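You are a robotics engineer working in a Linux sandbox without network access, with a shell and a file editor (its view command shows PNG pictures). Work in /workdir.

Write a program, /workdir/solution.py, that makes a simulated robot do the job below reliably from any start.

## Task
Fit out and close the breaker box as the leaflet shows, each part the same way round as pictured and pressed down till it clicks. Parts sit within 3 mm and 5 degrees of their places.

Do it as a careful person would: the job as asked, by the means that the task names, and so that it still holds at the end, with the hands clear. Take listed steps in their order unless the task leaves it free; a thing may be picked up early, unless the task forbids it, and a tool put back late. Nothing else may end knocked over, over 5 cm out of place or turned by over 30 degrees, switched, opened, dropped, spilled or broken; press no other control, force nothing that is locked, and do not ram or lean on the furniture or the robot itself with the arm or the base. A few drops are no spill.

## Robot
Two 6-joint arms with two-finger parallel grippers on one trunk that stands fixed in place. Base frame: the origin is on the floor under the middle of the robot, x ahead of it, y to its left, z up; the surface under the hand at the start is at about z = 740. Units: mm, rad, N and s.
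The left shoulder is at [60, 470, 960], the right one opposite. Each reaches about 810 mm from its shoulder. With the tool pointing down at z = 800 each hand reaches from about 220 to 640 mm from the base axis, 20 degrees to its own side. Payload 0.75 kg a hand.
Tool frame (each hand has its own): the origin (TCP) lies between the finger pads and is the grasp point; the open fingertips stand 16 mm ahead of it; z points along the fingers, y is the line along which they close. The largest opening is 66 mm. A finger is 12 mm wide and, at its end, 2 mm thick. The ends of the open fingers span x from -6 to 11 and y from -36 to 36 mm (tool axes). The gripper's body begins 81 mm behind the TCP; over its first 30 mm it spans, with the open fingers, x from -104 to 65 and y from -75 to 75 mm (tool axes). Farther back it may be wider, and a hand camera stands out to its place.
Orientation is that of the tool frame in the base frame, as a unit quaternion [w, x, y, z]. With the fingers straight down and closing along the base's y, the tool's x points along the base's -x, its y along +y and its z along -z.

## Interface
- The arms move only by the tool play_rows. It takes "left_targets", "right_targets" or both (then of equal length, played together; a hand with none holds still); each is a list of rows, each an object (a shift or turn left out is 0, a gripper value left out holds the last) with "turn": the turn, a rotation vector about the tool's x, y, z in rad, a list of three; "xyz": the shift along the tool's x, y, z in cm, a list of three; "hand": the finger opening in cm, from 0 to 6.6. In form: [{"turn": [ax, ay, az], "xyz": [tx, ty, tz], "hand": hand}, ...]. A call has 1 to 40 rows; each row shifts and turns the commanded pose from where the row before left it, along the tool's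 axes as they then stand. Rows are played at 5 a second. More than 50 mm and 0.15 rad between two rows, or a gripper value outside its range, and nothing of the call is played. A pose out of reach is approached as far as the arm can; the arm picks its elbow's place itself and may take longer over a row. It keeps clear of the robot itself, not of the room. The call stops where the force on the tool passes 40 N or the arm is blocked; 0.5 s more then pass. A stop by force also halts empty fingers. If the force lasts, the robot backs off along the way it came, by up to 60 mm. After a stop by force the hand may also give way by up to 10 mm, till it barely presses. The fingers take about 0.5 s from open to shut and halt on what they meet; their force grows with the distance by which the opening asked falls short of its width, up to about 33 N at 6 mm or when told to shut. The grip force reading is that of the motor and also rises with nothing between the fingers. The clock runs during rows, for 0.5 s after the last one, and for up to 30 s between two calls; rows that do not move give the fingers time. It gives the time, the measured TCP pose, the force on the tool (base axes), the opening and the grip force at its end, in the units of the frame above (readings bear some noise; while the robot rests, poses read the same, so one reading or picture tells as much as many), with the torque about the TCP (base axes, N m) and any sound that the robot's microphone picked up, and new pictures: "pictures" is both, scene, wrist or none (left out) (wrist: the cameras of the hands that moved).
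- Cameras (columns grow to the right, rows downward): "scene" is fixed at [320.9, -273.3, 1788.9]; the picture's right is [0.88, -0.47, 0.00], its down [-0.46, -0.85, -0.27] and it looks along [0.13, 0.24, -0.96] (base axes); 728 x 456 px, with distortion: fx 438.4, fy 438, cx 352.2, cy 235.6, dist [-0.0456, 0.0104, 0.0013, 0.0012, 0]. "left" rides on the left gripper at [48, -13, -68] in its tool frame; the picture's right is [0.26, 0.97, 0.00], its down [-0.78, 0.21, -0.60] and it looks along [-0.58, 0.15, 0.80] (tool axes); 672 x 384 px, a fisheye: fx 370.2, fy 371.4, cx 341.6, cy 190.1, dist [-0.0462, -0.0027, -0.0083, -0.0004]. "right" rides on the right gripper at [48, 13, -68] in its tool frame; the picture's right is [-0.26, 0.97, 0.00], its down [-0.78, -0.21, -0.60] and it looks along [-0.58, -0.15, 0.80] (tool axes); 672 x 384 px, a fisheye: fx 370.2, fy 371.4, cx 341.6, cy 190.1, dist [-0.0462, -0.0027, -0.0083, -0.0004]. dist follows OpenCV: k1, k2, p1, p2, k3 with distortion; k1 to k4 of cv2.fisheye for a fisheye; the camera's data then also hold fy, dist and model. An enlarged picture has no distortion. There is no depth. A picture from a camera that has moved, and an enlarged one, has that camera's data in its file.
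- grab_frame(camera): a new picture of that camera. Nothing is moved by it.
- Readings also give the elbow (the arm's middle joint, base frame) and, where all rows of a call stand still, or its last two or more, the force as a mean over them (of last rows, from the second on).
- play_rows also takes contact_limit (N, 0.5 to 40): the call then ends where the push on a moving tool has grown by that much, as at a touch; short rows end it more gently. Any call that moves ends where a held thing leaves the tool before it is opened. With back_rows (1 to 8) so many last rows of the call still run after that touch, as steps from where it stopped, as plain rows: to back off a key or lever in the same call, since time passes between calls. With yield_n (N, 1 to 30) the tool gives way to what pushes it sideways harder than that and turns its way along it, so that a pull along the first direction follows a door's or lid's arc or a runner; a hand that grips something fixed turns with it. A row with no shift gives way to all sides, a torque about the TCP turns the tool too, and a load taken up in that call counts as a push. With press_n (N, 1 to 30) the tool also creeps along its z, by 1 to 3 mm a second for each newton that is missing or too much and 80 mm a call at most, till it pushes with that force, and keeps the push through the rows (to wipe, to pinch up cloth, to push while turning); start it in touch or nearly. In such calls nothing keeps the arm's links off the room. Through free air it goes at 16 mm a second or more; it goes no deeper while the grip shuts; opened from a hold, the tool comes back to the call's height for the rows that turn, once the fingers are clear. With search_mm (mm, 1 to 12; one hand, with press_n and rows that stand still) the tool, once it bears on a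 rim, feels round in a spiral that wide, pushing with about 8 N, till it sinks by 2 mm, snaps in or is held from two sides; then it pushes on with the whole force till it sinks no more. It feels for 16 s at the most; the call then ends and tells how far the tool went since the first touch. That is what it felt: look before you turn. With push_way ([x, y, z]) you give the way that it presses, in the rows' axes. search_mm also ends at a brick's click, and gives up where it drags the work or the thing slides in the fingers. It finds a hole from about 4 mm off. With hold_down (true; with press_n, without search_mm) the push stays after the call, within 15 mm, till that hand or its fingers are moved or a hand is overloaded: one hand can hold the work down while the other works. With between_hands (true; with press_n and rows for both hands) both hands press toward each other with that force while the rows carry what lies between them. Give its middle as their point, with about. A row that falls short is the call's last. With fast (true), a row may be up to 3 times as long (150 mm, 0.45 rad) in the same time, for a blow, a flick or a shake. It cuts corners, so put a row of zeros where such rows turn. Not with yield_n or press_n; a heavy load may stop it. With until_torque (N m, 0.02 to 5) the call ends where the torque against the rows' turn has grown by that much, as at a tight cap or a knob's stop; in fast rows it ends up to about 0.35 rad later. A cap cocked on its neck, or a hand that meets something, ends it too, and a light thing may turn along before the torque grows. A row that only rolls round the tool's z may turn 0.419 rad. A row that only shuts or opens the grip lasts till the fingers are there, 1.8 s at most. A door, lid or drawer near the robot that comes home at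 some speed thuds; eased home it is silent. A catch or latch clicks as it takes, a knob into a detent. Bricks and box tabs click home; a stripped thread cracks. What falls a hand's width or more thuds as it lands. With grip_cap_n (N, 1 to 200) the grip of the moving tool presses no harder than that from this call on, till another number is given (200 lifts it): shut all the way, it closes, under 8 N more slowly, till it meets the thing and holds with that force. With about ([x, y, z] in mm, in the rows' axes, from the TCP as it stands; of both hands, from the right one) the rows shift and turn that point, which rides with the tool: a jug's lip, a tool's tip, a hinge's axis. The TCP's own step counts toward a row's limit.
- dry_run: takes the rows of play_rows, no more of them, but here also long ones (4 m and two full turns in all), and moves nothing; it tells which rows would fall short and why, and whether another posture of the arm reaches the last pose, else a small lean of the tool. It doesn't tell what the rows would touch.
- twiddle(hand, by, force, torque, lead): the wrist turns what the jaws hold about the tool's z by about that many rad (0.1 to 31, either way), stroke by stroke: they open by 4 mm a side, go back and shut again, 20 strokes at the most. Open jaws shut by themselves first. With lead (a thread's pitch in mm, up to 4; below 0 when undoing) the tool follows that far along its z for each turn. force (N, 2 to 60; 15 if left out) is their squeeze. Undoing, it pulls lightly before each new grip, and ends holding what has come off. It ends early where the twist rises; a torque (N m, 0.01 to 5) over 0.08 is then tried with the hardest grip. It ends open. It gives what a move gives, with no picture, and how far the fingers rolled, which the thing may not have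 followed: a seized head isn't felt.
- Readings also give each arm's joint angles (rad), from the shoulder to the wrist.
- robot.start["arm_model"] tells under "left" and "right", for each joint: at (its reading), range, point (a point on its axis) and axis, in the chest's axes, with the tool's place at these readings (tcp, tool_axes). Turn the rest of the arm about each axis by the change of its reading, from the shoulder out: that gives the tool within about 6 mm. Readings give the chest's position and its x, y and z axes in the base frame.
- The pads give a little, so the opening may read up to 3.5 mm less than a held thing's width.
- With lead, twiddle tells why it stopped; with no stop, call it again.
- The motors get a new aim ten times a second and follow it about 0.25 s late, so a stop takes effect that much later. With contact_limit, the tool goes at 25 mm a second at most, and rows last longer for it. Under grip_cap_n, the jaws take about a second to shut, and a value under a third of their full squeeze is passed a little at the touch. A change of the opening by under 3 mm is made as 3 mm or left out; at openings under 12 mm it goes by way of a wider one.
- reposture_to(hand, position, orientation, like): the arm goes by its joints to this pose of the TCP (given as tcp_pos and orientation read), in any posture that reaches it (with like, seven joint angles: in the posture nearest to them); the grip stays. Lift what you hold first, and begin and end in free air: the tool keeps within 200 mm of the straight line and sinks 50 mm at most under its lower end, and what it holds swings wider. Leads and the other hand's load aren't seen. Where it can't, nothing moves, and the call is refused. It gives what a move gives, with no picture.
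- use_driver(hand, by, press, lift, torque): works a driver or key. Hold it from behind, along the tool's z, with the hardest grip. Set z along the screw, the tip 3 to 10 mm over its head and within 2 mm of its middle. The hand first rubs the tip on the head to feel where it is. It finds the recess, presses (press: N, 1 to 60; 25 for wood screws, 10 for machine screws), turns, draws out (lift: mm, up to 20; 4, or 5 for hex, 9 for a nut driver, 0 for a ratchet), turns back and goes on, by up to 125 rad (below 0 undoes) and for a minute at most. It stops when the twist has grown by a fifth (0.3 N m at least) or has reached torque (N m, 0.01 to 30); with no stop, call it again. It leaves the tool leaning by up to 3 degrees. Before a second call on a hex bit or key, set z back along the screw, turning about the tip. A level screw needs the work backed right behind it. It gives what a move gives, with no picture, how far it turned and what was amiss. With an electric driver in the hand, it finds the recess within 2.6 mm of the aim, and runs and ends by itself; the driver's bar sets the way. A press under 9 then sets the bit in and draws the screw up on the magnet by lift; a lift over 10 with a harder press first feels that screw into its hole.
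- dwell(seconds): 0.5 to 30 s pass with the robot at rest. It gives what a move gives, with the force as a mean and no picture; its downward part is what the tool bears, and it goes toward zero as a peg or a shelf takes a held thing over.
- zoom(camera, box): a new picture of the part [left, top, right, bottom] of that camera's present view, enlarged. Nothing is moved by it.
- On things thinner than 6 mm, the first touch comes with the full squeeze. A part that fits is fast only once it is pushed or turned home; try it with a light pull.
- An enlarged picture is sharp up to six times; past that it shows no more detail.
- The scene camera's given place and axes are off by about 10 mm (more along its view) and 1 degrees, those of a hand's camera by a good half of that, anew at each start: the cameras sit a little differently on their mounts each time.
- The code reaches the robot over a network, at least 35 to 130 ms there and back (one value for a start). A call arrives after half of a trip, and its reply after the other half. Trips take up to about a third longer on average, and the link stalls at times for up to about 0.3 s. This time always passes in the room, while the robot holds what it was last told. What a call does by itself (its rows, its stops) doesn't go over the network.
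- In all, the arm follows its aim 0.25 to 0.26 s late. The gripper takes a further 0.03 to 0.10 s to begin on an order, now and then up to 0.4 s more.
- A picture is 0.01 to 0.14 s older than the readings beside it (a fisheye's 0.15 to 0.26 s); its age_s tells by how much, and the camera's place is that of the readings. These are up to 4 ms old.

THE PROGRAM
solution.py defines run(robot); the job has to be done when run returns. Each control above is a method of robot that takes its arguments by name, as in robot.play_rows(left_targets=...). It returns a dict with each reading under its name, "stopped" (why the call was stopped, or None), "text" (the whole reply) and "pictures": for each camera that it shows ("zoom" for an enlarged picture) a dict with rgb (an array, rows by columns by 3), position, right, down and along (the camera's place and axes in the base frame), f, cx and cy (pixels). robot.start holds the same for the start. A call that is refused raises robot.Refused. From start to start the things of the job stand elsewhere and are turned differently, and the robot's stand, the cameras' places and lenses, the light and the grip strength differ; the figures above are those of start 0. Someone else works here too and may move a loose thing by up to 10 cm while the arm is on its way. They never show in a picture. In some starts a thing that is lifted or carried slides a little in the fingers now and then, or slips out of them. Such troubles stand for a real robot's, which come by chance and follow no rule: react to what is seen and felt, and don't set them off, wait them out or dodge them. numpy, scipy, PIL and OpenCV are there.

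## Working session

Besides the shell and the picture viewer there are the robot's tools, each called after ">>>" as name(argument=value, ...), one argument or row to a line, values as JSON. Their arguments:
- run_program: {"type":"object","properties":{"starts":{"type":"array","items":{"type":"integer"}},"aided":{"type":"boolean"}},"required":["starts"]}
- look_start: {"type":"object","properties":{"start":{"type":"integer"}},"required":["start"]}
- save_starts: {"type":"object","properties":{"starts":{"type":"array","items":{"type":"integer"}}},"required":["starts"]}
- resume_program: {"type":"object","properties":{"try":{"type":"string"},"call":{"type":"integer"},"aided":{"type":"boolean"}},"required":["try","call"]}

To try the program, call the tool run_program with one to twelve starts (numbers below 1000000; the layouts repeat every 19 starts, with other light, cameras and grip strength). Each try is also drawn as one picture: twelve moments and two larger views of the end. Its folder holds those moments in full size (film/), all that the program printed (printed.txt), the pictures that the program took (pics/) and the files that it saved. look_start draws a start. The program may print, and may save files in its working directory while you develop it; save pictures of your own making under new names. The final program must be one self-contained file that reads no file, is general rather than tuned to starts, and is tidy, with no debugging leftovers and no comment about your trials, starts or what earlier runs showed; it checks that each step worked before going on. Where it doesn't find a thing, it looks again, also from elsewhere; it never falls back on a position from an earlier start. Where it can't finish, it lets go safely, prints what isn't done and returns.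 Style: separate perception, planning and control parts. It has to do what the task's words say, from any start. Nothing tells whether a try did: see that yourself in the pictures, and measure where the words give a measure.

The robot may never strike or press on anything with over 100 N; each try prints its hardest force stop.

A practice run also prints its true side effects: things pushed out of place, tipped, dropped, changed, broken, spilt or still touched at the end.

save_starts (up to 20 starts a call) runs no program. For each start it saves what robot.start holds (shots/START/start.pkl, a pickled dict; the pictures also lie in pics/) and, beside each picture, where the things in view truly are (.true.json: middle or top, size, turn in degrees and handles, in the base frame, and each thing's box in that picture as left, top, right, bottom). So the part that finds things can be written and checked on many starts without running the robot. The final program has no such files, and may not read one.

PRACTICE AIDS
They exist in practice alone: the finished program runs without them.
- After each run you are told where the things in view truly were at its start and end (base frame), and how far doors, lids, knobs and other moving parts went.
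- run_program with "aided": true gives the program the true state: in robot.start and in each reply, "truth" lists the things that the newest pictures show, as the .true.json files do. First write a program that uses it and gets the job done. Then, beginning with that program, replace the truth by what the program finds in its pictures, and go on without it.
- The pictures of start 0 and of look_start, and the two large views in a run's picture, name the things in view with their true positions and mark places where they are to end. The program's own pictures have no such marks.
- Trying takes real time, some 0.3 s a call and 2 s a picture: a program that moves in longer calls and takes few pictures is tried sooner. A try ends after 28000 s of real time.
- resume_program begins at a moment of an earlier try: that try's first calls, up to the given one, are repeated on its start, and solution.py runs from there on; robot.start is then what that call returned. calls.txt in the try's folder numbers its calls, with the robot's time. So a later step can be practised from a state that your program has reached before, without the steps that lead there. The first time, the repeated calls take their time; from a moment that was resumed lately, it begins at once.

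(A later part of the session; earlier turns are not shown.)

```bash
cd /workdir && cat src/c_*.py src/d_*.py
```

```text
# ======================================================================================
# Kinematics
# ======================================================================================

class Chain:
    """An arm as built: waist, shoulder, elbow and a spherical wrist, with the shoulder as origin."""

    USED = [0, 1, 3, 4, 5, 6]

    def __init__(self, model):
        at, points, axes, self.limits = (np.array(model[key])[self.USED]
                                         for key in ('at', 'point', 'axis', 'range'))
        self.shoulder = points[1]
        upper, fore = points[2] - points[1], points[4] - points[2]
        self.upper, self.fore = np.linalg.norm(upper), np.linalg.norm(fore)
        self.hand = np.linalg.norm(model['tcp'] - points[4])
        self.sign = np.sign(axes[0][2])
        ahead = np.array([np.cos(at[0]), self.sign * np.sin(at[0]), 0])
        self.crank = np.arctan2(upper @ ahead, upper[2]) - at[1]

    def frames(self, q):
        """Tool pose, and a point on and the direction of each joint's axis."""
        waist = rot(Z * self.sign * q[0])
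        side = waist[:, 1]
        elbow = self.upper * (waist @ rot(Y * (q[1] + self.crank)))[:, 2]
        fore = waist @ rot(Y * (q[1] + q[2])) @ rot(Z * self.sign * q[3])
        wrist = elbow + self.fore * fore[:, 2]
        tool = fore @ rot(Y * q[4]) @ rot(Z * self.sign * q[5])
        points = np.array([0 * elbow, 0 * elbow, elbow, wrist, wrist, wrist])
        axes = np.array([self.sign * Z, side, side, self.sign * fore[:, 2], fore[:, 1],
                         self.sign * tool[:, 2]])
        return pose(wrist + self.hand * tool[:, 2], tool), points, axes

    def solve(self, tools):
        """Joint angles (elbow up, wrist bent down) and wrist distances for an array of poses."""
        turn = tools[..., :3, :3]
        wrist = tools[..., :3, 3] - self.hand * turn[..., 2]
        reach = np.linalg.norm(wrist, axis=-1)
        bearing = np.arctan2(wrist[..., 1], wrist[..., 0])
        bend = np.arccos(np.clip((reach ** 2 - self.upper ** 2 - self.fore ** 2)
                                 / (2 * self.upper * self.fore), -1, 1))
        lean = (np.arccos(wrist[..., 2] / reach)
                - np.arctan2(self.fore * np.sin(bend), self.upper + self.fore * np.cos(bend)))
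        c, s, cp, sp = np.cos(bearing), np.sin(bearing), np.cos(lean + bend), np.sin(lean + bend)
        fore = np.stack([np.stack([c * cp, s * cp, -sp], -1), np.stack([-s, c, 0 * c], -1),
                         np.stack([c * sp, s * sp, cp], -1)], -2)
        rest = fore @ turn
        q = np.stack([self.sign * bearing, lean - self.crank, bend + self.crank,
                      self.sign * np.arctan2(rest[..., 1, 2], rest[..., 0, 2]),
                      np.arccos(np.clip(rest[..., 2, 2], -1, 1)),
                      self.sign * np.arctan2(rest[..., 2, 1], -rest[..., 2, 0])], -1)
        return q, reach


class Calibration:
    """An arm as it truly is: its shoulder's pose, its joints' offsets and its camera's mount.

    All three are fitted to the camera poses that the pictures have given so far.
    """

    JOINT_NOISE = np.array([0.6, 0.6, 0.6, 1.5, 1.5, 1.5]) / 1000
    PRIOR = block_diag(spread((25, 25, 15), (0.25, 0.25, 1.0)),
                       np.diag([0.005, 0.012, 0.012, 0.05, 0.04, 0.06]) ** 2, spread(5, 0.5))

    def __init__(self, chain, shoulder, mount):
        self.chain, self.nominal = chain, (shoulder, mount)
        self.shoulder, self.offsets, self.mount = shoulder, np.zeros(6), mount
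        self.covariance = self.PRIOR
        self.sightings, self.mounts = [], []

    def frames(self, q):
        tool, points, axes = self.chain.frames(q + self.offsets)
        return self.shoulder @ tool, apply(self.shoulder, points), axes @ self.shoulder[:3, :3].T

    def forward(self, q):
        return self.frames(q)[0]

    def solve(self, tools):
        q, reach = self.chain.solve(inv(self.shoulder) @ tools)
        return q - self.offsets, reach

    def linearised(self, q):
        """The camera's pose, its slope in the fitted values, and the scatter that they leave."""
        tool, points, axes = self.frames(q)
        camera = tool @ self.mount
        turn = camera[:3, :3]
        joints = np.c_[np.cross(axes, camera[:3, 3] - points) @ turn, axes @ turn].T
        slope = np.c_[adjoint(inv(camera) @ self.shoulder), joints, np.eye(6)]
        return camera, slope, joints * self.JOINT_NOISE ** 2 @ joints.T + spread(0.3, 0.1)

    def doubt(self, q):
        """Covariance of the tool's pose, as far as it shows in the hand's pictures."""
        _, slope, noise = self.linearised(q)
        carry = adjoint(self.mount)
        return carry @ (slope @ self.covariance @ slope.T + noise) @ carry.T

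    def add_sighting(self, q, tool, information):
        carry = adjoint(inv(self.mount))
        doubt = carry @ np.linalg.inv(information + np.linalg.inv(spread(50, 20))) @ carry.T
        self.sightings.append((q, tool @ self.mount, np.linalg.inv(4 * doubt + self.linearised(q)[2])))
        del self.sightings[8:-32]
        self.fit()

    def add_mount(self, mount, information):
        doubt = np.linalg.inv(information + np.linalg.inv(spread(50, 20)))
        self.mounts.append((mount, np.linalg.inv(9 * doubt + spread(0.3, 0.1))))
        self.fit()

    def fit(self):
        stiffness = np.linalg.inv(self.PRIOR)
        for _ in range(4 if len(self.sightings) < 10 else 1):
            pull = np.r_[difference(self.shoulder, self.nominal[0]), -self.offsets,
                         difference(self.mount, self.nominal[1])]
            terms = [(np.eye(18)[12:], difference(self.mount, m), w) for m, w in self.mounts]
            for q, seen, weight in self.sightings:
                camera, slope, _ = self.linearised(q)
                terms.append((slope, difference(camera, seen), weight))
            step, trust = np.zeros(18), np.ones(len(terms))
            for _ in range(3):
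                self.covariance = np.linalg.inv(
                    stiffness + sum(t * s.T @ w @ s for t, (s, _, w) in zip(trust, terms)))
                step = self.covariance @ (stiffness @ pull
                                          + sum(t * s.T @ w @ r for t, (s, r, w) in zip(trust, terms)))
                trust = [1 / (1 + (r - s @ step) @ w @ (r - s @ step) / 15) for s, r, w in terms]
            self.shoulder, self.mount = nudged(self.shoulder, step[:6]), nudged(self.mount, step[12:])
            self.offsets = self.offsets + step[6:12]


# ======================================================================================
# Perception: fitting models to pictures
# ======================================================================================

# Each material's hue as (log red/green, log blue/green), its scatter in hue and in saturation,
# and the range of its log brightness.
COLOURS = {MAT: (-0.325, -0.02, 0.035, 0.04, 3.3, 5.2), WOOD: (0.155, -0.47, 0.04, 0.06, 3.6, 5.6),
           PINE: (0.02, -0.17, 0.035, 0.04, 4.1, 5.7), WHITE: (-0.05, -0.01, 0.045, 0.04, 4.3, 6.0),
           DARK: (-0.03, -0.01, 0.07, 0.06, 2.0, 4.6), BLUE: (-0.72, 0.42, 0.12, 0.18, 3.2, 5.3),
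           GREEN: (-0.88, -0.44, 0.07, 0.22, 3.4, 5.4), ORANGE: (0.6, -0.37, 0.13, 0.1, 3.6, 5.3),
           AMBER: (0.5, -1.05, 0.1, 0.2, 3.6, 5.4), RED: (1.08, -0.17, 0.1, 0.15, 2.8, 4.7),
           YELLOW: (0.09, -1.05, 0.07, 0.18, 3.9, 5.7), BRASS: (0.05, -0.3, 0.09, 0.25, 3.2, 5.6),
           GREY: (-0.05, 0.02, 0.07, 0.06, 2.2, 4.85), SHADE: (-0.05, -0.15, 0.2, 0.2, 2.0, 4.15)}
HUE_STEP, HUE_BINS, SHADE_STEP, SHADE_BINS = 0.02, 160, 0.15, 42
GLARE = 0  # the code of an overexposed pixel


def colour_table():
    """For each material and each quantised colour: how well they go together (0 to 250)."""
    hues = (np.arange(HUE_BINS) - HUE_BINS // 2) * HUE_STEP
    a, b, shade = np.meshgrid(hues, hues, np.arange(SHADE_BINS) * SHADE_STEP, indexing='ij')
    table = np.full((OTHER + 1, a.size), 125, np.uint8)
    grain = 1.8 * np.exp(-shade)
    for material, (red, blue, across, along, darkest, brightest) in COLOURS.items():
        c, s = unit([red, blue])
        distance = ((((a - red) * c + (b - blue) * s) / np.hypot(along, grain)) ** 2
                    + (((a - red) * s - (b - blue) * c) / np.hypot(across, grain)) ** 2
                    + ((shade - np.clip(shade, darkest, brightest)) / 0.09) ** 2)
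        table[material] = (250 / (1 + (distance / 7) ** 2)).ravel()
    table[[WHITE, PINE], GLARE] = 250
    return table


COLOUR_TABLE = colour_table()


def hue_and_shade(rgb):
    log = np.log(rgb.astype(np.float32) + 8)
    return cv2.transform(log, np.float32([[1, -1, 0], [0, -1, 1], [0, 1, 0]]))


def colour_codes(colours):
    hue = np.clip(colours[..., :2] / HUE_STEP + HUE_BINS // 2 + 0.5, 0, HUE_BINS - 1).astype(np.int32)
    shade = np.clip(colours[..., 2] / SHADE_STEP + 0.5, 0, SHADE_BINS - 1).astype(np.int32)
    return (hue[..., 0] * HUE_BINS + hue[..., 1]) * SHADE_BINS + shade


def colour_cast(colours, guess):
    """A picture's cast and exposure: the shift that makes mat, wood and white look as they should."""
    colours = colours[::8, ::8].reshape(-1, 3)
    if guess is None:
        def fit(cast):
            return np.log(COLOUR_TABLE[[[MAT], [WOOD], [WHITE]], colour_codes(colours - cast)].mean(1)
                          + 5).sum() - 4 * np.dot(cast, cast)
        shifts = np.arange(-0.24, 0.25, 0.03)
        guess = np.array(max(itertools.product(shifts, shifts, [0]), key=fit))
    mat = colours[np.linalg.norm((colours - guess)[:, :2] - COLOURS[MAT][:2], axis=1) < 0.08]
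    if len(mat) < 0.05 * len(colours):
        return guess
    return np.r_[np.median(mat[:, :2], axis=0) - COLOURS[MAT][:2], np.percentile(mat[:, 2], 70) - 4.86]


class Frame:
    """A pose relative to a parent frame (None: the board), with the solids that it carries."""

    def __init__(self, local, parent=None, solids=()):
        self.local, self.parent, self.solids = local, parent, list(solids)

    @property
    def world(self):
        return self.local if self.parent is None else self.parent.world @ self.local

    def chain(self):
        return [self] + (self.parent.chain() if self.parent else [])

    def attach(self, parent):
        self.local = self.world if parent is None else inv(parent.world) @ self.world
        self.parent = parent


class Camera(Frame):
    tint = None


def camera_pose(picture):
    axes = np.stack([picture['right'], picture['down'], picture['along']], axis=1)
    return pose(picture['position'], Rotation.from_matrix(axes).as_matrix())


def sample(image, pixels):
    flat = pixels.reshape(len(pixels), -1, 2).astype(np.float32)
    values = cv2.remap(image, flat, None, cv2.INTER_LINEAR, borderMode=cv2.BORDER_REPLICATE)
    return values.reshape(pixels.shape[:-1] + image.shape[2:])


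class Outline:
    """Points on the visible edges of some bodies in one view."""

    def __init__(self, view, bodies, **columns):
        self.view, self.bodies, self.columns = view, bodies, columns
        self.__dict__.update(columns)

    def __len__(self):
        return len(self.owner)

    def only(self, keep):
        return Outline(self.view, self.bodies, **{k: v[keep] for k, v in self.columns.items()})

    def in_camera(self):
        to_camera = inv(self.view.camera.world)
        poses = np.array([to_camera @ b.world for b in self.bodies])[self.owner]
        return np.einsum('nij,nj->ni', poses[:, :3, :3], self.point) + poses[:, :3, 3]

    def sway(self, frame):
        """For each point 1, -1 or 0: it moves in the picture with, against or not with the frame."""
        carried = np.array([frame in b.chain() for b in self.bodies], int)
        return carried[self.owner] - (frame in self.view.camera.chain())

    def jacobian(self, frames):
        """Motion of the points across their edges (pixels) for steps of the frames."""
        p = self.in_camera()
        slope = np.c_[self.normal, -(self.normal * p[:, :2]).sum(1) / p[:, 2]] * (self.view.f / p[:, 2:])
        blocks = []
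        for frame in frames:
            to_frame = inv(frame.world) @ self.view.camera.world
            s = slope @ to_frame[:3, :3].T
            blocks.append(np.c_[s, np.cross(apply(to_frame, p), s)] * self.sway(frame)[:, None])
        return np.hstack(blocks)


class View:
    """An undistorted picture, the frame of the camera that took it, and bodies that are not in it."""

    def __init__(self, picture, camera, unseen=()):
        self.camera, self.rgb, self.unseen = camera, picture['rgb'], unseen
        self.f, self.centre = picture['f'], np.array([picture['cx'], picture['cy']])
        self.size = np.array(self.rgb.shape[1::-1])
        smooth = cv2.GaussianBlur(self.rgb.astype(np.float32), (0, 0), 0.8)
        log, colours = np.log(smooth + 20), hue_and_shade(smooth)
        self.gradient = [cv2.Sobel(log, -1, dx, 1 - dx, scale=1 / 8) for dx in (1, 0)]
        tint = colour_cast(colours, camera.tint)
        camera.tint = tint if camera.tint is None else 0.7 * camera.tint + 0.3 * tint
        colours -= np.float32(np.r_[tint[:2], (tint[2] + camera.tint[2]) / 2])
        self.codes = colour_codes(colours)
        self.codes[cv2.inRange(smooth, (238, 238, 215), (256,) * 3) > 0] = GLARE

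    def likeness(self, materials, pixels):
        """How well the colours at the pixels go with the materials."""
        u, v = (np.clip(pixels[..., i] + 0.5, 0, self.size[i] - 1).astype(int) for i in (0, 1))
        return COLOUR_TABLE[materials, self.codes[v, u]] * np.float32(1 / 250)

    def pixels(self, in_camera):
        return self.centre + self.f * in_camera[..., :2] / np.maximum(in_camera[..., 2:], 1)

    def project(self, points):
        return self.pixels(apply(inv(self.camera.world), points))

    def rays(self, pixels):
        return np.concatenate([(pixels - self.centre) / self.f, np.ones_like(pixels[..., :1])], -1)

    def on_plane(self, pixels, height):
        camera = self.camera.world
        rays = self.rays(np.asarray(pixels, float)) @ camera[:3, :3].T
        return camera[:3, 3] + rays * (height - camera[2, 3]) / rays[..., 2:]

    def shows(self, pixels, margin=0):
        return ((pixels >= margin) & (pixels <= self.size - 1 - margin)).all(-1)

    def placed(self, bodies):
        """The solids that reach into the picture, in the camera's frame."""
        to_camera, result = inv(self.camera.world), []
        for index, body in enumerate(bodies):
            a = to_camera @ body.world
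            for solid in () if body in self.unseen else body.solids:
                vertices = apply(a, solid.vertices)
                pixels = self.pixels(vertices)
                low, high = pixels.min(0), pixels.max(0)
                if vertices[:, 2].max() > 5 and (high > 0).all() and (low < self.size).all():
                    normals = solid.planes[:, :3] @ a[:3, :3].T
                    result.append((index, solid, vertices, normals,
                                   solid.planes[:, 3] - normals @ a[:3, 3], low, high))
        return result

    def cast(self, placed, pixels):
        """For each pixel: the nearest solid's index (-1: none), its depth and its normal."""
        rays, u, v = np.float32(self.rays(pixels)), pixels[:, 0], pixels[:, 1]
        hit, depth, facing = np.full(len(u), -1), np.full(len(u), 1e5), np.zeros((len(u), 3))
        for k, (_, _, _, normals, heights, low, high) in enumerate(placed):
            near = np.flatnonzero((u >= low[0]) & (u <= high[0]) & (v >= low[1]) & (v <= high[1]))
            if not len(near):
                continue
            slope = rays[near] @ np.float32(normals.T)
            t = np.float32(-heights) / np.where(slope == 0, 1e-12, slope)
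            entering = np.where(slope < 0, t, -1e9)
            first, last = entering.max(1), np.where(slope < 0, 1e9, t).min(1)
            good = (first < last) & (first > 0) & (first < depth[near])
            near = near[good]
            hit[near], depth[near], facing[near] = k, first[good], normals[entering[good].argmax(1)]
        return hit, depth, facing

    def outline(self, bodies, traced, spacing=6):
        """Points along those edges of the traced bodies that show between unlike surfaces."""
        placed = self.placed(bodies)
        ends, local, source = [np.zeros((0, 2, 3))], [np.zeros((0, 2, 3))], [np.zeros(0, int)]
        for k, (index, solid, vertices, _, heights, _, _) in enumerate(placed):
            if bodies[index] in traced:
                edges = solid.edges[(heights[solid.edges[:, 2:]] > 0).any(1), :2]
                ends.append(vertices[edges])
                local.append(solid.vertices[edges])
                source.append(np.full(len(edges), k))
        ends, local, source = map(np.concatenate, (ends, local, source))
        along = ends[:, 1] - ends[:, 0]
        middle = ends.mean(1)
        extent = np.linalg.norm(np.cross(along, middle), axis=1) / (middle ** 2).sum(1) * self.f
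        counts = np.minimum(np.round(extent / spacing), 150).astype(int)
        edge = np.repeat(np.arange(len(ends)), counts)
        share = ((np.arange(len(edge)) - (np.cumsum(counts) - counts)[edge] + 0.5) / counts[edge])[:, None]
        points = ends[edge, 0] + share * along[edge]
        keep = (points[:, 2] > 20) & self.shows(self.pixels(points), 4)
        edge, share, points = edge[keep], share[keep], points[keep]
        pixels = self.pixels(points)
        normal = unit(np.cross(points, along[edge])[:, :2])
        hit, depth, facing = (a.reshape(3, len(edge), *a.shape[1:]) for a in self.cast(
            placed, np.concatenate([pixels - 0.7 * normal, pixels + 0.7 * normal, pixels])))
        visible = (depth[2] > points[:, 2] - 0.3) & (hit[:2] == source[edge]).any(0)
        hit, depth = hit[:2], depth[:2]
        materials = np.array([p[1].material for p in placed] + [OTHER])[hit]
        unlike = ((materials[0] != materials[1]) | ((facing[0] * facing[1]).sum(1) < 0.6)
                  | (np.ptp(depth, axis=0) > 2 + 8 * points[:, 2] / self.f))
        owner = np.array([p[0] for p in placed] + [0], int)[source[edge]]
        return Outline(self, bodies, owner=owner, edge=edge, normal=normal, sides=materials.T,
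                       solid=np.array([p[1] for p in placed] + [None])[source[edge]],
                       point=local[edge, 0] * (1 - share) + local[edge, 1] * share).only(visible & unlike)

    def strength(self, outline, pixels):
        """How much the picture looks like the outline's edges (0 to 1), and the bare contrast."""
        gu, gv = (sample(g, pixels) for g in self.gradient)
        nu, nv = (outline.normal[:, i, None, None] for i in (0, 1))
        across, along = gu * nu + gv * nv, gu * nv - gv * nu
        contrast = np.sqrt(np.maximum((across ** 2).sum(-1) - 3 * (along ** 2).sum(-1), 0))
        result = contrast / (contrast + np.where(outline.sides[:, :1] == outline.sides[:, 1:], 0.04, 0.08))
        for side, away in enumerate((-2.5, 2.5)):
            like = self.likeness(outline.sides[:, side, None], pixels + away * outline.normal[:, None])
            result *= 0.35 + 0.65 * maximum_filter1d(like, 3)
        return result, contrast

    def match(self, outline, reach):
        """Offset (pixels) from each point to the likeliest edge across it, and a weight."""
        offsets = np.arange(-reach - 1, reach + 1.1, 0.5 if reach < 5 else 1.0)
        pixels = self.pixels(outline.in_camera())[:, None] + offsets[:, None] * outline.normal[:, None]
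        raw = np.stack(self.strength(outline, pixels), -1)
        total, count = raw.copy(), np.ones((len(raw), 1, 1))
        for lag in (1, 2):
            same = (outline.edge[lag:] == outline.edge[:-lag])[:, None, None]
            total[lag:] += same * raw[:-lag]
            total[:-lag] += same * raw[lag:]
            count[lag:] += same
            count[:-lag] += same
        score, contrast = np.moveaxis(total / count, -1, 0)
        left, mid, right = contrast[:, :-2], contrast[:, 1:-1], contrast[:, 2:]
        peaks = score[:, 1:-1] * (mid >= left) * (mid > right)
        best = (peaks * np.exp(-0.7 * (offsets[1:-1] / reach) ** 2)).argmax(1)
        a, b, c, weight = (s[np.arange(len(best)), best] for s in (left, mid, right, peaks))
        fine = np.clip(0.5 * (a - c) / np.minimum(a - 2 * b + c, -1e-6), -0.5, 0.5)
        return offsets[best + 1] + fine * (offsets[1] - offsets[0]), weight

    def grid(self, step, low=(0, 0), high=(1e4, 1e4)):
        """Pixels (row, column, 2) at even steps within a box."""
        low, high = np.maximum(low, 0), np.minimum(high, self.size - 1)
        return np.stack(np.meshgrid(*[np.arange(a, b, step) for a, b in zip(low, high)]), -1).astype(float)


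def align(view, bodies, frame, covariance, rounds=7, tries=1500):
    """Moves a frame that carries the view's camera till the colours roughly fit the bodies."""
    rng = np.random.default_rng(0)
    placed, grid = view.placed(bodies), view.grid(4)
    pixels = grid[::2, ::2].reshape(-1, 2)
    hit, depth, _ = view.cast(placed, pixels)
    materials = np.array([OTHER if frame in bodies[p[0]].chain() else p[1].material
                          for p in placed] + [OTHER])[hit]
    present = [m for m in np.unique(materials) if m not in (OTHER, BRASS, DARK, GREY)]
    if not present:
        return
    chosen = [rng.permutation(np.flatnonzero(materials == m)) for m in present]
    chosen = np.concatenate([c[:int(3 * np.sqrt(len(c)))] for c in chosen])
    layer = np.searchsorted(present, materials[chosen])
    mount = inv(frame.world) @ view.camera.world
    points = apply(mount, view.rays(pixels[chosen]) * depth[chosen, None])
    maps = [view.likeness(m, grid) for m in present]
    mean, scatter, stiffness = np.zeros(6), covariance * 1.5, np.linalg.inv(covariance)
    for _ in range(rounds):
        steps = rng.multivariate_normal(mean, scatter, tries)
        moved = (points - steps[:, None, :3]) @ Rotation.from_rotvec(steps[:, 3:]).as_matrix()
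        at = view.pixels(apply(inv(mount), moved)) / 4
        blur = np.clip(0.15 * np.median(at.std(0)), 0.6, 5)
        stack = np.array([cv2.GaussianBlur(m, (0, 0), blur) for m in maps])
        u, v = (np.clip(at[..., i] + 0.5, 0, stack.shape[2 - i] - 1).astype(int) for i in (0, 1))
        score = stack[layer, v, u].mean(1) - 0.001 * ((steps @ stiffness) * steps).sum(1)
        best = steps[np.argsort(-score)[:tries // 50]]
        mean, scatter = best[:10].mean(0), np.cov(best.T) + 0.08 * scatter
    frame.local = nudged(frame.local, mean)


def refine(views, bodies, traced, priors, reaches=(8, 5, 3, 2), spacing=6):
    """Moves the frames in priors {frame: (mean, covariance)} till the edges fit the views.

    Returns the information matrix that the pictures give about these frames.
    """
    frames = list(priors)
    stiffness = block_diag(*[np.linalg.inv(priors[f][1]) for f in frames])
    information = np.zeros_like(stiffness)
    for stage, reach in enumerate(reaches):
        if stage % 2 == 0:
            outlines = [o for o in (v.outline(bodies, traced, spacing) for v in views) if len(o)]
        if not outlines:
            break
        jacobian = np.vstack([o.jacobian(frames) for o in outlines])
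        offset, weight = np.hstack([o.view.match(o, reach) for o in outlines])
        weight = weight * np.hstack([np.bincount(o.edge)[o.edge] ** -0.4 for o in outlines])
        pull = np.hstack([difference(f.local, priors[f][0]) for f in frames])
        step = np.zeros(len(pull))
        for width in reach * np.array([1, 0.6, 0.4, 0.3]):
            w = weight / (1 + ((offset - jacobian @ step) / width) ** 2) ** 2 / max(width, 0.8) ** 2
            information = jacobian.T @ (w[:, None] * jacobian)
            step = np.linalg.solve(information + stiffness, jacobian.T @ (w * offset) + stiffness @ pull)
        for frame, part in zip(frames, step.reshape(-1, 6)):
            frame.local = nudged(frame.local, part)
    return information


def agreement(views, bodies, traced, spacing=6):
    """Mean edge strength along the traced bodies' outlines, and the number of points on them."""
    scores = [np.zeros(0)]
    for view in views:
        outline = view.outline(bodies, traced, spacing)
        if len(outline):
            offset, weight = view.match(outline, 2)
            scores.append(weight * np.exp(-(offset / 1.5) ** 2))
    scores = np.concatenate(scores)
    return scores.sum() / (len(scores) + 3), len(scores)
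```

```bash
cd /workdir && cat src/e_*.py src/f_*.py
```

```text
# ======================================================================================
# Perception: finding parts
# ======================================================================================

class Relief:
    """The height of everything on the table, cell by cell."""

    CELL, LOW, SIZE = 1.5, np.array([-420, -660]), (560, 880)

    def __init__(self, bodies, heights=None):
        self.heights = np.full(self.SIZE, -8, np.float32) if heights is None else heights.copy()
        for body in bodies:
            placed = body.world
            for solid in body.solids:
                self.add(solid, placed)

    def add(self, solid, placed):
        cells = (apply(placed, solid.vertices)[:, :2] - self.LOW) / self.CELL
        (i, j), (k, m) = np.clip(np.ceil([cells.min(0), cells.max(0)]), 0, self.SIZE).astype(int)
        normals = solid.planes[:, :3] @ placed[:3, :3].T
        x, y = self.LOW[0] + self.CELL * np.arange(i, k)[:, None], self.LOW[1] + self.CELL * np.arange(j, m)
        top, bottom = 1e4, -1e4
        for (a, b, c), d in zip(normals, solid.planes[:, 3] - normals @ placed[:3, 3]):
            z = -(a * x + b * y + d) / (c + 1e-9)
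            top, bottom = (np.minimum(top, z), bottom) if c > -1e-9 else (top, np.maximum(bottom, z))
        np.maximum(self.heights[i:k, j:m], np.where(top >= bottom, top, -8), out=self.heights[i:k, j:m])

    @classmethod
    def cells(cls, x, y):
        i, j = (np.clip((v - np.float32(cls.LOW[n])) / cls.CELL + 0.5, 0, cls.SIZE[n] - 1).astype(np.int32)
                for n, v in enumerate((x, y)))
        return i * cls.SIZE[1] + j

    @classmethod
    def places(cls):
        return cls.LOW + cls.CELL * np.indices(cls.SIZE, np.float32).transpose(1, 2, 0)

    def widened(self, by):
        return cv2.dilate(self.heights, disc(by / self.CELL))

    def without_ridges(self):
        return cv2.morphologyEx(self.heights, cv2.MORPH_OPEN, disc(2))


def disc(radius):
    offsets = np.arange(-int(radius), int(radius) + 1)
    return np.uint8(np.hypot(offsets[:, None], offsets) <= radius + 0.3)


class Evidence:
    """What a view shows that the known bodies do not account for."""

    def __init__(self, view, bodies, step=3):
        self.view, self.step, self.grid = view, step, view.grid(step)
        placed = view.placed(bodies)
        hit, depth, facing = view.cast(placed, self.grid.reshape(-1, 2))
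        self.depth = np.float32(depth.reshape(self.grid.shape[:2]))
        self.materials = np.array([p[1].material for p in placed] + [WOOD])[hit].reshape(self.depth.shape)
        self.owners = np.array([p[0] for p in placed] + [-1])[hit].reshape(self.depth.shape)
        upright = (facing @ view.camera.world[2, :3] < 0.5).reshape(self.depth.shape) & (self.materials != WOOD)
        self.explained = np.maximum.reduce([self.materials == OTHER, view.likeness(self.materials, self.grid),
                                            upright * view.likeness(SHADE, self.grid)])
        self.maps = {}

    def gain(self, material, blur):
        """For each cell, the worth of covering it with a lit face and with one that may be in shade."""
        if (material, blur) not in self.maps:
            lit = self.view.likeness(material, self.grid) * (1 - 0.5 * self.explained) - 0.15 - 0.35 * self.explained
            shaded = np.maximum(lit, 0.8 * self.view.likeness(SHADE, self.grid) - 0.6)
            self.maps[material, blur] = [cv2.GaussianBlur(g, (0, 0), blur).ravel() for g in (lit, shaded)]
        return self.maps[material, blur]

    def edges(self, blur):
        """For each of eight directions: how near each cell is to an edge that runs that way."""
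        if blur not in self.maps:
            gu, gv = self.view.gradient
            uu, uv, vv = (cv2.blur(cv2.transform(p, np.ones((1, 3))), (self.step | 1,) * 2)[::self.step, ::self.step]
                          [:self.depth.shape[0], :self.depth.shape[1]] for p in (gu * gu, gu * gv, gv * gv))
            layers = []
            for angle in np.arange(8) * np.float32(np.pi / 8):
                across = np.float32(np.sin(angle) ** 2 * uu - np.sin(2 * angle) * uv + np.cos(angle) ** 2 * vv)
                contrast = np.sqrt(np.maximum(6 * across - 5 * (uu + vv), 0))
                layers.append(cv2.GaussianBlur(cv2.dilate(contrast / (contrast + 0.1), disc(blur)), (0, 0), blur))
            self.maps[blur] = np.reshape(layers, (8, -1))
        return self.maps[blur]

    def cells(self, in_camera, points):
        """For each pose and point: its cell in the grid, whether it shows there, and its ray."""
        x, y, z = apply_all(in_camera, points)
        x, y, (rows, columns) = x / np.maximum(z, 1), y / np.maximum(z, 1), self.depth.shape
        u, v = (np.float32(self.view.f / self.step) * c + np.float32(middle / self.step + 0.5)
                for c, middle in zip((x, y), self.view.centre))
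        inside = (u >= 0) & (u < columns) & (v >= 0) & (v < rows)
        cells = (v.astype(np.int32) * columns + u.astype(np.int32)) * inside
        return cells, inside & (z < self.depth.ravel()[cells] + 6), x, y

    def viewpoints(self, shape, poses):
        in_camera = inv(self.view.camera.world) @ poses
        eye = -np.einsum('nji,nj->ni', in_camera[:, :3, :3], in_camera[:, :3, 3]) - shape.middle
        return np.float32(in_camera), eye, (eye @ SIGHT_LINES.T).argmax(1)

    def exposed(self, shape, poses):
        """For each pose and each point of the shape's faces: its cell, and how much of it shows."""
        in_camera, eye, line = self.viewpoints(shape, poses)
        cells, shows, _, _ = self.cells(in_camera, shape.points)
        planes = np.c_[shape.normals, ((shape.middle - shape.points) * shape.normals).sum(1)]
        facing = np.float32(np.c_[eye, np.ones(len(eye))] / np.linalg.norm(eye, axis=1)[:, None]) @ np.float32(planes.T)
        return cells, shape.exposure[line] * np.maximum(facing, 0) * shows

    def colour_score(self, shape, poses, blur=0.6):
        """How much more of the picture is accounted for if the shape lies in each of the poses."""
        cells, weight = self.exposed(shape, poses)
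        materials, layer = np.unique(shape.materials, return_inverse=True)
        gains = np.concatenate([self.gain(m, blur) for m in materials])
        layer = 2 * layer + (poses[:, 2, :3] @ shape.normals.T < 0.5)
        return (weight * gains[layer, cells]).sum(1) / (0.5 + 0.5 * weight.sum(1))

    def edge_score(self, shape, poses, blur):
        in_camera, _, line = self.viewpoints(shape, poses)
        cells, shows, x, y = self.cells(in_camera, shape.edge_points)
        dx, dy, dz = in_camera[:, :3, shape.edge_axes].transpose(1, 0, 2)
        direction = (np.arctan2(dy - y * dz, dx - x * dz) * (8 / np.pi) + 16.5).astype(np.int32) & 7
        return (shape.edge_exposure[line] * np.where(shows, self.edges(blur)[direction, cells], 0.15)).sum(1)

    def score(self, shape, poses, blur=0.6):
        return self.colour_score(shape, poses, blur) + self.edge_score(shape, poses, blur)

    def support(self, part):
        """The share of the part that shows, and how well its mark, its body and all round it fit in colour."""
        placed, shape = self.view.placed([part]), part.shape
        hit, depth, facing = self.view.cast(placed, self.grid.reshape(-1, 2))
        shows = (hit >= 0) & (depth < self.depth.ravel() + 6)
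        if not shows.any():
            return 0, 0, 0, 0
        materials, pixels = np.array([p[1].material for p in placed])[hit[shows]], self.grid.reshape(-1, 2)[shows]
        weight = np.where(facing[shows] @ self.view.camera.world[2, :3] < 0.5, 0.3, 1)
        like = self.view.likeness(materials, pixels)
        groups = [weight * (materials == m) for m in (shape.mark, shape.material)]
        inner, outer = (cv2.dilate(np.uint8(hit >= 0).reshape(self.depth.shape), disc(r)) for r in (3, 6))
        outline = cv2.convexHull(np.float32(self.view.project(apply(part.world, shape.corners))))
        return (min(shows.sum() * self.step ** 2 / cv2.contourArea(outline), 1),
                *[(w @ like + 0.2) / (w.sum() + 0.6) for w in groups],
                (self.explained * (outer - inner)).sum() / ((outer - inner).sum() + 1))

    def leads(self, shape, material, count):
        """Pixels at which one material of the shape may be, the likeliest first."""
        fresh = 1 - cv2.dilate(self.explained, disc(0.8))
        per_mm = self.view.f / self.step / np.percentile(self.depth, 25)

        def share(of, size):
            return cv2.GaussianBlur(fresh * self.view.likeness(of, self.grid), (0, 0), size * per_mm)

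        size = np.sqrt(shape.areas[material] / 4)
        response = share(material, size / 5) - 0.8 * share(material, min(size, 50))
        response *= np.minimum(1, 8 * share(shape.material, shape.radius / 2))
        off_board = np.maximum(abs(self.view.on_plane(self.grid, 20)[..., :2] - (20, 0)) - (200, 430), 0)
        response *= np.exp(-((off_board / (60, 80)) ** 2).sum(-1))
        peaks = response >= cv2.dilate(response, disc(np.clip(size / 2, 12, 25) * per_mm))
        peaks &= response > max(0.015, 0.15 * response.max())
        return self.grid[peaks][np.argsort(-response[peaks])[:count]]


def lay_down(shape, poses, heights):
    """The poses lowered onto the relief, and how far (rad) the part could still tip from each."""
    x, y, z = apply_all(poses, shape.skin)
    air = z - heights.ravel()[Relief.cells(x, y)]
    drop = air.min(1, keepdims=True)
    air, x, y = air - drop + 0.3, x - x.mean(1, keepdims=True), y - y.mean(1, keepdims=True)
    slopes = [(c * x + s * y) / air for c, s in ((1, 0), (0.5, 0.87), (-0.5, 0.87))]
    prop = np.min([np.minimum(s.max(1), -s.min(1)) for s in slopes], axis=0)
    return shifted(poses, -drop * Z), np.arctan2(1, np.maximum(prop, 1))


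def search(shape, evidences, heights, seeds, shift, flat_rounds=0, pivot=None):
    """Lets each seed pose climb to a better score; returns the best few, the best first."""
    rng, pivot = np.random.default_rng(0), shape.middle if pivot is None else pivot
    for stage in range(flat_rounds + 6):
        brood, shrink = np.clip(800 // len(seeds), 8, 60), 0.72 ** stage
        poses = np.repeat(seeds, brood, 0)
        steps = rng.normal(size=(len(poses), 6)) * [shift, shift, 0, 7 * DEG, 7 * DEG, 12 * DEG] * shrink
        steps[::1 if stage < flat_rounds else 2, 3:5] = steps[::brood] = 0
        poses = pose(poses[:, :3] @ np.r_[pivot, 1] + steps[:, :3],
                     Rotation.from_rotvec(steps[:, 3:]).as_matrix() @ poses[:, :3, :3]) @ pose(-pivot)
        poses, tipping = lay_down(shape, poses, heights)
        scores = np.mean([e.score(shape, poses, 1.5 if stage < 3 else 0.6) for e in evidences], 0)
        scores -= 0.4 * tipping + 0.4 * shape.oddness(poses)
        best = scores.reshape(-1, brood).argmax(1) + brood * np.arange(len(seeds))
        seeds = poses[best[np.argsort(-scores[best])[:max(len(seeds) * 3 // 5, 10)]]]
    return seeds


def guess_poses(shape, material, evidence, heights, pixel):
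    """The best score for the shape with that material near a pixel, and the poses that come near it."""
    points, level = shape.points[shape.materials == material], 20
    centre = points.mean(0)
    for _ in range(3):
        seeds = pose(evidence.view.on_plane(pixel, level), shape.turns) @ pose(-centre)
        level = lay_down(shape, seeds, heights)[0][:, 2:3] @ np.r_[centre, 1]
    seeds = search(shape, [evidence], heights, seeds, 2 + points.std(0).max() / 3, 2, centre)
    return evidence.score(shape, seeds[:1])[0], seeds


def guess_stands(shape, evidence):
    """Scores and poses for the shape standing between each pair of the board's rails that fits it."""
    pairs = [pose([x, y, 0], YAWS[::6]) for x, y, gap in STANDS if shape.material == WHITE and 0 < gap - shape.high[1] < 1.2]
    return [(evidence.score(shape, pair).max(), pair) for pair in pairs]


def unlike_poses(shape, poses, count):
    kept = []
    for candidate in poses:
        gaps = [apart(k, shape.nearest(candidate, k)) for k in kept]
        if all(shift > 2 or turn > 6 * DEG for shift, turn in gaps):
            kept.append(candidate)
    return kept[:count]


class Part(Frame):
    def __init__(self, shape, placed):
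        super().__init__(placed, None, shape.solids)
        self.shape = shape
        self.close_up = self.gripped = None

    @property
    def middle(self):
        return apply(self.world, self.shape.middle)

    def leeway(self, shift, turn):
        """Covariance of the part's pose from deviations about its middle, along the board's axes."""
        carry = adjoint(inv(self.world) @ pose(self.middle))
        return carry @ spread(shift, turn) @ carry.T


def locate(part, views, others, heights, seeds, known):
    """Fits a lying part to the views, starting from the seed poses.  Returns how well it fits.

    Unless it is known already, it has to show its mark.
    """
    shape, results = part.shape, []
    evidences = [Evidence(view, others) for view in views]
    if shape.radius < 40:
        rolls = [rot(a * DEG * np.eye(3)[np.argmax(shape.high - shape.low)]) for a in range(30, 360, 30)]
        seeds = np.concatenate([seeds[:5], seeds[0] @ pose(shape.middle, rolls) @ pose(-shape.middle)])
    for start in unlike_poses(shape, search(shape, evidences, heights, seeds, 3 + known), 6 if shape.radius < 40 else 3):
        part.local = start
        refine(views, others + [part], [part], {part: (start, part.leeway((2, 2, 0.6), (3, 3, 5)))}, spacing=4)
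        edges = agreement(views, others + [part], [part], 4)[0]
        gain = np.mean([e.colour_score(shape, part.local[None])[0] for e in evidences])
        odd = 1.2 * lay_down(shape, start[None], heights)[1] + 0.4 * shape.oddness(part.local[None])
        results.append((gain + 3 * edges - odd[0], edges, part.local))
    _, edges, part.local = max(results, key=lambda r: r[0])
    shown, mark, body, surround = np.array([e.support(part) for e in evidences]).T
    trace('  fit', shown, mark, body, surround, edges)
    if shown.max() < 0.15 or (body if known else np.minimum(mark, body))[shown >= 0.15].min() < 0.3 - 0.1 * known:
        return 0
    return edges * min(1, 0.4 + surround.max())


# ======================================================================================
# Perception: the whole scene
# ======================================================================================

class Scene:
    """What lies where, as far as the cameras have shown it."""

    AREA = np.array([[-230, -540], [310, 500]])

    def __init__(self, robot):
        self.robot, self.lens = robot, robot.start['pictures']['scene']
        self.board = Frame(pose(), None, board_solids())
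        self.base = Part(BASE, NEST)
        self.parts, self.arms = [self.base], []
        self.camera = Camera(shifted(camera_pose(self.lens), [-520, 0, -748]), Frame(pose()))
        self.fixtures = Relief([self.board]).heights

    @property
    def robot_pose(self):
        return self.camera.world @ inv(camera_pose(self.lens))

    def loose(self, shape=None):
        return [p for p in self.parts if p.parent is None and (p.shape is shape if shape else p is not self.base)]

    def bodies(self, without=None):
        things = [p for p in self.parts if without not in p.chain()]
        return [self.board] + things + [f for arm in self.arms for f in arm.fingers + arm.links]

    def relief(self, without=None):
        hands = {arm.hand for arm in self.arms} | {without}
        return Relief([p for p in self.parts if hands.isdisjoint(p.chain())], self.fixtures)

    def zoom(self, low, high):
        """A picture from the scene camera of a block of space; None if that lies outside its view."""
        lens, size = self.lens, np.array(self.lens['rgb'].shape[1::-1])
        points = apply(inv(self.camera.world), list(itertools.product(*zip(low, high))))
        matrix = np.array([[lens['f'], 0, lens['cx']], [0, lens.get('fy', lens['f']), lens['cy']], [0, 0, 1]])
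        pixels = cv2.projectPoints(points, 0 * X, 0 * X, matrix, np.array(lens.get('dist', np.zeros(5))))[0][:, 0]
        first, last = np.clip([pixels.min(0), pixels.max(0)], 0, size)
        if (last - first).min() < 8:
            return None
        extent = np.maximum(last - first, size / 6)
        first = np.clip((first + last - extent) / 2, 0, size - extent)
        return self.robot.zoom(camera='scene', box=[int(v) for v in (*first, *(first + extent))])['pictures']['zoom']

    def find_board(self):
        """Works out the scene camera's pose over the board."""
        origin, bodies = self.camera.parent, self.bodies()
        view = View(self.zoom((-260, -480, 0), (260, 480, 0)), self.camera)
        align(view, bodies, origin, spread((60, 60, 15), (1, 1, 2)))
        align(view, bodies, origin, spread(15, 1), 4)
        views = [View(self.zoom((-170, y - 150, 0), (170, y + 150, 0)), self.camera) for y in (-280, 0, 280)]
        refine(views, bodies, bodies, {origin: (origin.local, spread(15, 1.5))}, (12, 8, 8, 5, 3, 2, 2))
        return agreement(views, bodies, [self.board])[0]

    def mosaic(self):
        """The table from the scene camera as if that looked straight down, a millimetre to a pixel."""
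        (x0, y0), (x1, y1) = self.AREA
        x, y, height = self.camera.world[:3, 3]
        camera = Camera(pose([x, y, height], np.array([Y, X, -Z]).T))
        camera.tint = self.camera.tint
        rgb = np.zeros((x1 - x0, y1 - y0, 3), np.uint8)
        for rows, columns in itertools.product(np.array_split(np.arange(x0, x1), 2), np.array_split(np.arange(y0, y1), 4)):
            tile = self.zoom((rows[0], columns[0], 0), (rows[-1], columns[-1], 0))
            if tile is not None:
                points = apply(inv(self.camera.world), rows[:, None, None] * X + columns[:, None] * Y)
                pixels = tile['f'] * points[..., :2] / points[..., 2:] + (tile['cx'], tile['cy'])
                rgb[np.ix_(rows - x0, columns - y0)] = sample(tile['rgb'], pixels)
        return View({'rgb': rgb, 'f': height, 'cx': y - y0, 'cy': x - x0}, camera)

    def missing(self, shape):
        return sum(s is shape for s, _ in LEAFLET) + (shape is BASE) - sum(p.shape is shape for p in self.parts)

    def discover(self, view):
        """Looks in a view for the parts that are not accounted for."""
        for shape in LARGEST_FIRST:
            for material in dict.fromkeys((shape.mark, shape.material)):
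                if self.missing(shape):
                    self.parts += self.look_for(shape, material, view, self.missing(shape))

    def look_for(self, shape, material, view, count):
        heights, evidence, finds = self.relief().without_ridges(), Evidence(view, self.bodies(), 2), {}
        guesses = [guess_poses(shape, material, evidence, heights, pixel)
                   for pixel in evidence.leads(shape, material, count + 3)] + guess_stands(shape, evidence)
        for score, seeds in sorted(guesses, key=lambda guess: -guess[0]):
            trace('lead', shape.name, seeds[0][:3, 3].round(), score)
            if score < 0.4 or sum(fit > 0.15 + 0.25 * score for fit in finds.values()) >= count:
                break
            part = Part(shape, seeds[0])
            part.close_up = self.zoom(part.middle - shape.radius, part.middle + shape.radius * (X + Y))
            views = [View(part.close_up, self.camera)] if part.close_up else []
            views += [view] if view.camera.parent or not views else []
            fit = locate(part, views, self.bodies(), heights, seeds, False)
            part.local = max(part.local @ shape.twins, key=lambda placed: placed[2, 2])
            part.fit = fit  # DEV
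            rivals = [other for other in finds if np.linalg.norm(other.middle - part.middle) < 0.6 * shape.radius]
            if fit > max([0.22] + [finds[other] for other in rivals]):
                finds = {other: finds[other] for other in finds if other not in rivals} | {part: fit}
        return sorted(finds, key=finds.get, reverse=True)[:count]

    def strays(self, view):
        """The lying parts that a view does not show where they were."""
        bodies = self.bodies()
        evidence, result = Evidence(view, bodies, 2), []
        for part in self.loose():
            cells = cv2.erode(np.uint8(evidence.owners == bodies.index(part)), disc(0.8)) > 0
            cells &= cv2.dilate(np.uint8(evidence.materials == OTHER), disc(6)) == 0
            wrong = (evidence.explained[cells] < 0.15).sum() / (cells.sum() + 6)
            trace('    stray?', part.shape.name, cells.sum(), wrong) if wrong > 0.2 else 0
            if wrong > (0.25 if part.shape is COVER else 0.45):
                result.append(part)
        return result

    def overview(self):
        return View(self.zoom((-200, -440, 0), (220, 420, 0)), self.camera)

    def confirm(self, part):
        """Fits a lying part to a new close-up.  Returns whether it is there."""
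        part.close_up = self.zoom(part.middle - part.shape.radius, part.middle + part.shape.radius * (X + Y))
        return part.close_up is not None and self.relocate(part, [View(part.close_up, self.camera)])

    def relocate(self, part, views):
        before, others = part.local, self.bodies(part)
        fit = locate(part, views, others, self.relief(part).without_ridges(), np.array([before] * 5), True)
        found = min(fit, agreement(views[:1], others + [part], [part], 4)[0]) > 0.22
        part.local = part.shape.nearest(part.local, before) if found else before
        return found

    def survey(self, doubtful=()):
        """Finds the parts that are missing or have moved; the doubtful ones get a close look."""
        view = self.mosaic()
        for part in [p for p in self.loose() if p in doubtful] + [p for p in self.strays(view) if p not in doubtful]:
            if not self.confirm(part):
                self.parts.remove(part)
        self.discover(view)
        self.map_surroundings(view)
        trace('survey', view, *self.loose())
        return view  # DEV

    def map_surroundings(self, view):
        """Marks as tall whatever stands beside the board, what lies out of view, and the robot's stand."""
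        evidence, places = Evidence(view, self.bodies(), 2), Relief.places()
        foreign = (evidence.explained < 0.2) & (view.likeness(SHADE, evidence.grid) < 0.5)
        foreign &= np.maximum(view.likeness(YELLOW, evidence.grid), view.likeness(PINE, evidence.grid)) <= view.likeness(
            WHITE, evidence.grid) + 0.1
        x, y = np.moveaxis(view.on_plane(evidence.grid, 0)[..., :2], -1, 0)
        foreign &= (x > -190) & ((x > 175) | (abs(y) > 425))
        _, labels, stats, _ = cv2.connectedComponentsWithStats(cv2.morphologyEx(np.uint8(foreign), cv2.MORPH_OPEN, disc(2)))
        foreign = np.uint8((labels > 0) & (stats[labels, cv2.CC_STAT_AREA] > 400))
        foreign = sample(cv2.morphologyEx(foreign, cv2.MORPH_CLOSE, disc(10)), (places - self.AREA[0])[..., ::-1] / 2) > 0
        x = places[..., 0]
        foreign |= (x > -200) & ((places < self.AREA[0]) | (places > self.AREA[1])).any(-1)
        heights = np.where(foreign, 80 + 1.8 * np.maximum(x - 200, 0), -8)
        stand = apply(self.robot_pose, [210, 0, 845])
        heights[x < stand[0]] = stand[2]
        self.fixtures = Relief([self.board], np.float32(heights)).heights


def glance(scene, arm, base_doubt=1):
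    """A view from the hand's camera, by which the arm's model and the base's pose are corrected."""
    picture = scene.robot.zoom(camera=arm.name, box=[75, 0, 615, 200])['pictures']['zoom']
    view, model, base = View(picture, arm.camera, arm.links), arm.model, scene.base
    if len(model.mounts) < 3:
        information = refine([view], arm.fingers, arm.fingers, {arm.camera: (model.mount, 2 * model.covariance[12:, 12:])},
                             (5, 3, 2, 2) if model.mounts else (50, 30, 20, 12, 8, 5, 3, 2))
        model.add_mount(arm.camera.local, information)
        arm.place_frames()
    bodies, doubt = scene.bodies(), model.doubt(arm.q)
    traced = [scene.board, base] + [p for p in scene.parts if p.parent is base and p.shape.material == WHITE]
    priors = {arm.hand: (arm.tool, 2 * doubt),
              base: (base.local, base_doubt ** 2 * base.leeway((0.8, 0.8, 0.15), (0.1, 0.15, 0.4)))}
    if np.trace(doubt[:3, :3]) + 150 ** 2 * np.trace(doubt[3:, 3:]) > 5 ** 2:
        align(view, bodies, arm.hand, doubt)
    information = refine([view], bodies, traced, priors, (12 * base_doubt, 12, 8, 5, 3, 2))
    fit, count = agreement([view], bodies, traced)
    trace('glance', arm.name, fit, count, (arm.tool - priors[arm.hand][0])[:3, 3], 'base', base.local[:3, 3], rotvec(base.local) / DEG)
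    if fit > 0.3 and count > 40:
        shared = information[:6, 6:] @ np.linalg.solve(information[6:, 6:] + np.linalg.inv(priors[base][1]), information[6:, :6])
        model.add_sighting(arm.q, arm.tool, information[:6, :6] - shared)
        arm.correction = (arm.q, difference(model.forward(arm.q), arm.camera.world @ inv(model.mount)))
    else:
        base.local = priors[base][0]
    arm.place_frames()
    return view


def refit_held(scene, part, view):
    """Finds how a part sits between the fingers, where it can slide and swing.  Returns how well it fits."""
    others, shape, results = scene.bodies(part), part.shape, []
    evidence, rng, seeds = Evidence(view, others, 5), np.random.default_rng(0), part.local[None]
    for size in (1, 0.5, 0.25, 0.12):
        steps = rng.normal(size=(600 // len(seeds), len(seeds), 3)) * (7, 25 * DEG, 7) * size
        swings = Rotation.from_rotvec((steps * Y).reshape(-1, 3)).as_matrix().reshape(*steps.shape, 3)
        poses = (pose(TIP + steps * (X + Z), swings) @ pose(-TIP) @ seeds).reshape(-1, 4, 4)
        seeds = poses[np.argsort(-evidence.score(shape, part.parent.world @ poses, 1.5))[:10]]
    for start, play in ((part.gripped, 0.6), (part.gripped, 3), (seeds[0], 1.5)):
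        carry, part.local = adjoint(inv(start) @ pose(TIP)), start
        leeway = carry @ spread((play, 0.4, play), (1, 2 + play, 1)) @ carry.T
        refine([view], others + [part], [part], {part: (start, leeway)}, (12, 8, 5, 3, 2) if play < 2 else (24, 16, 8, 5, 3, 2))
        results.append((agreement([view], others + [part], [part])[0], part.local))
    trace('  held', *[r[0] for r in results], *[apart(part.gripped, r[1])[0] for r in results])
    (fit, part.local), slipped = results[0], max(results[1:], key=lambda r: r[0])
    if slipped[0] > 1.25 * fit + 0.03:
        fit, part.local = slipped
        part.gripped = part.local
    return fit
```

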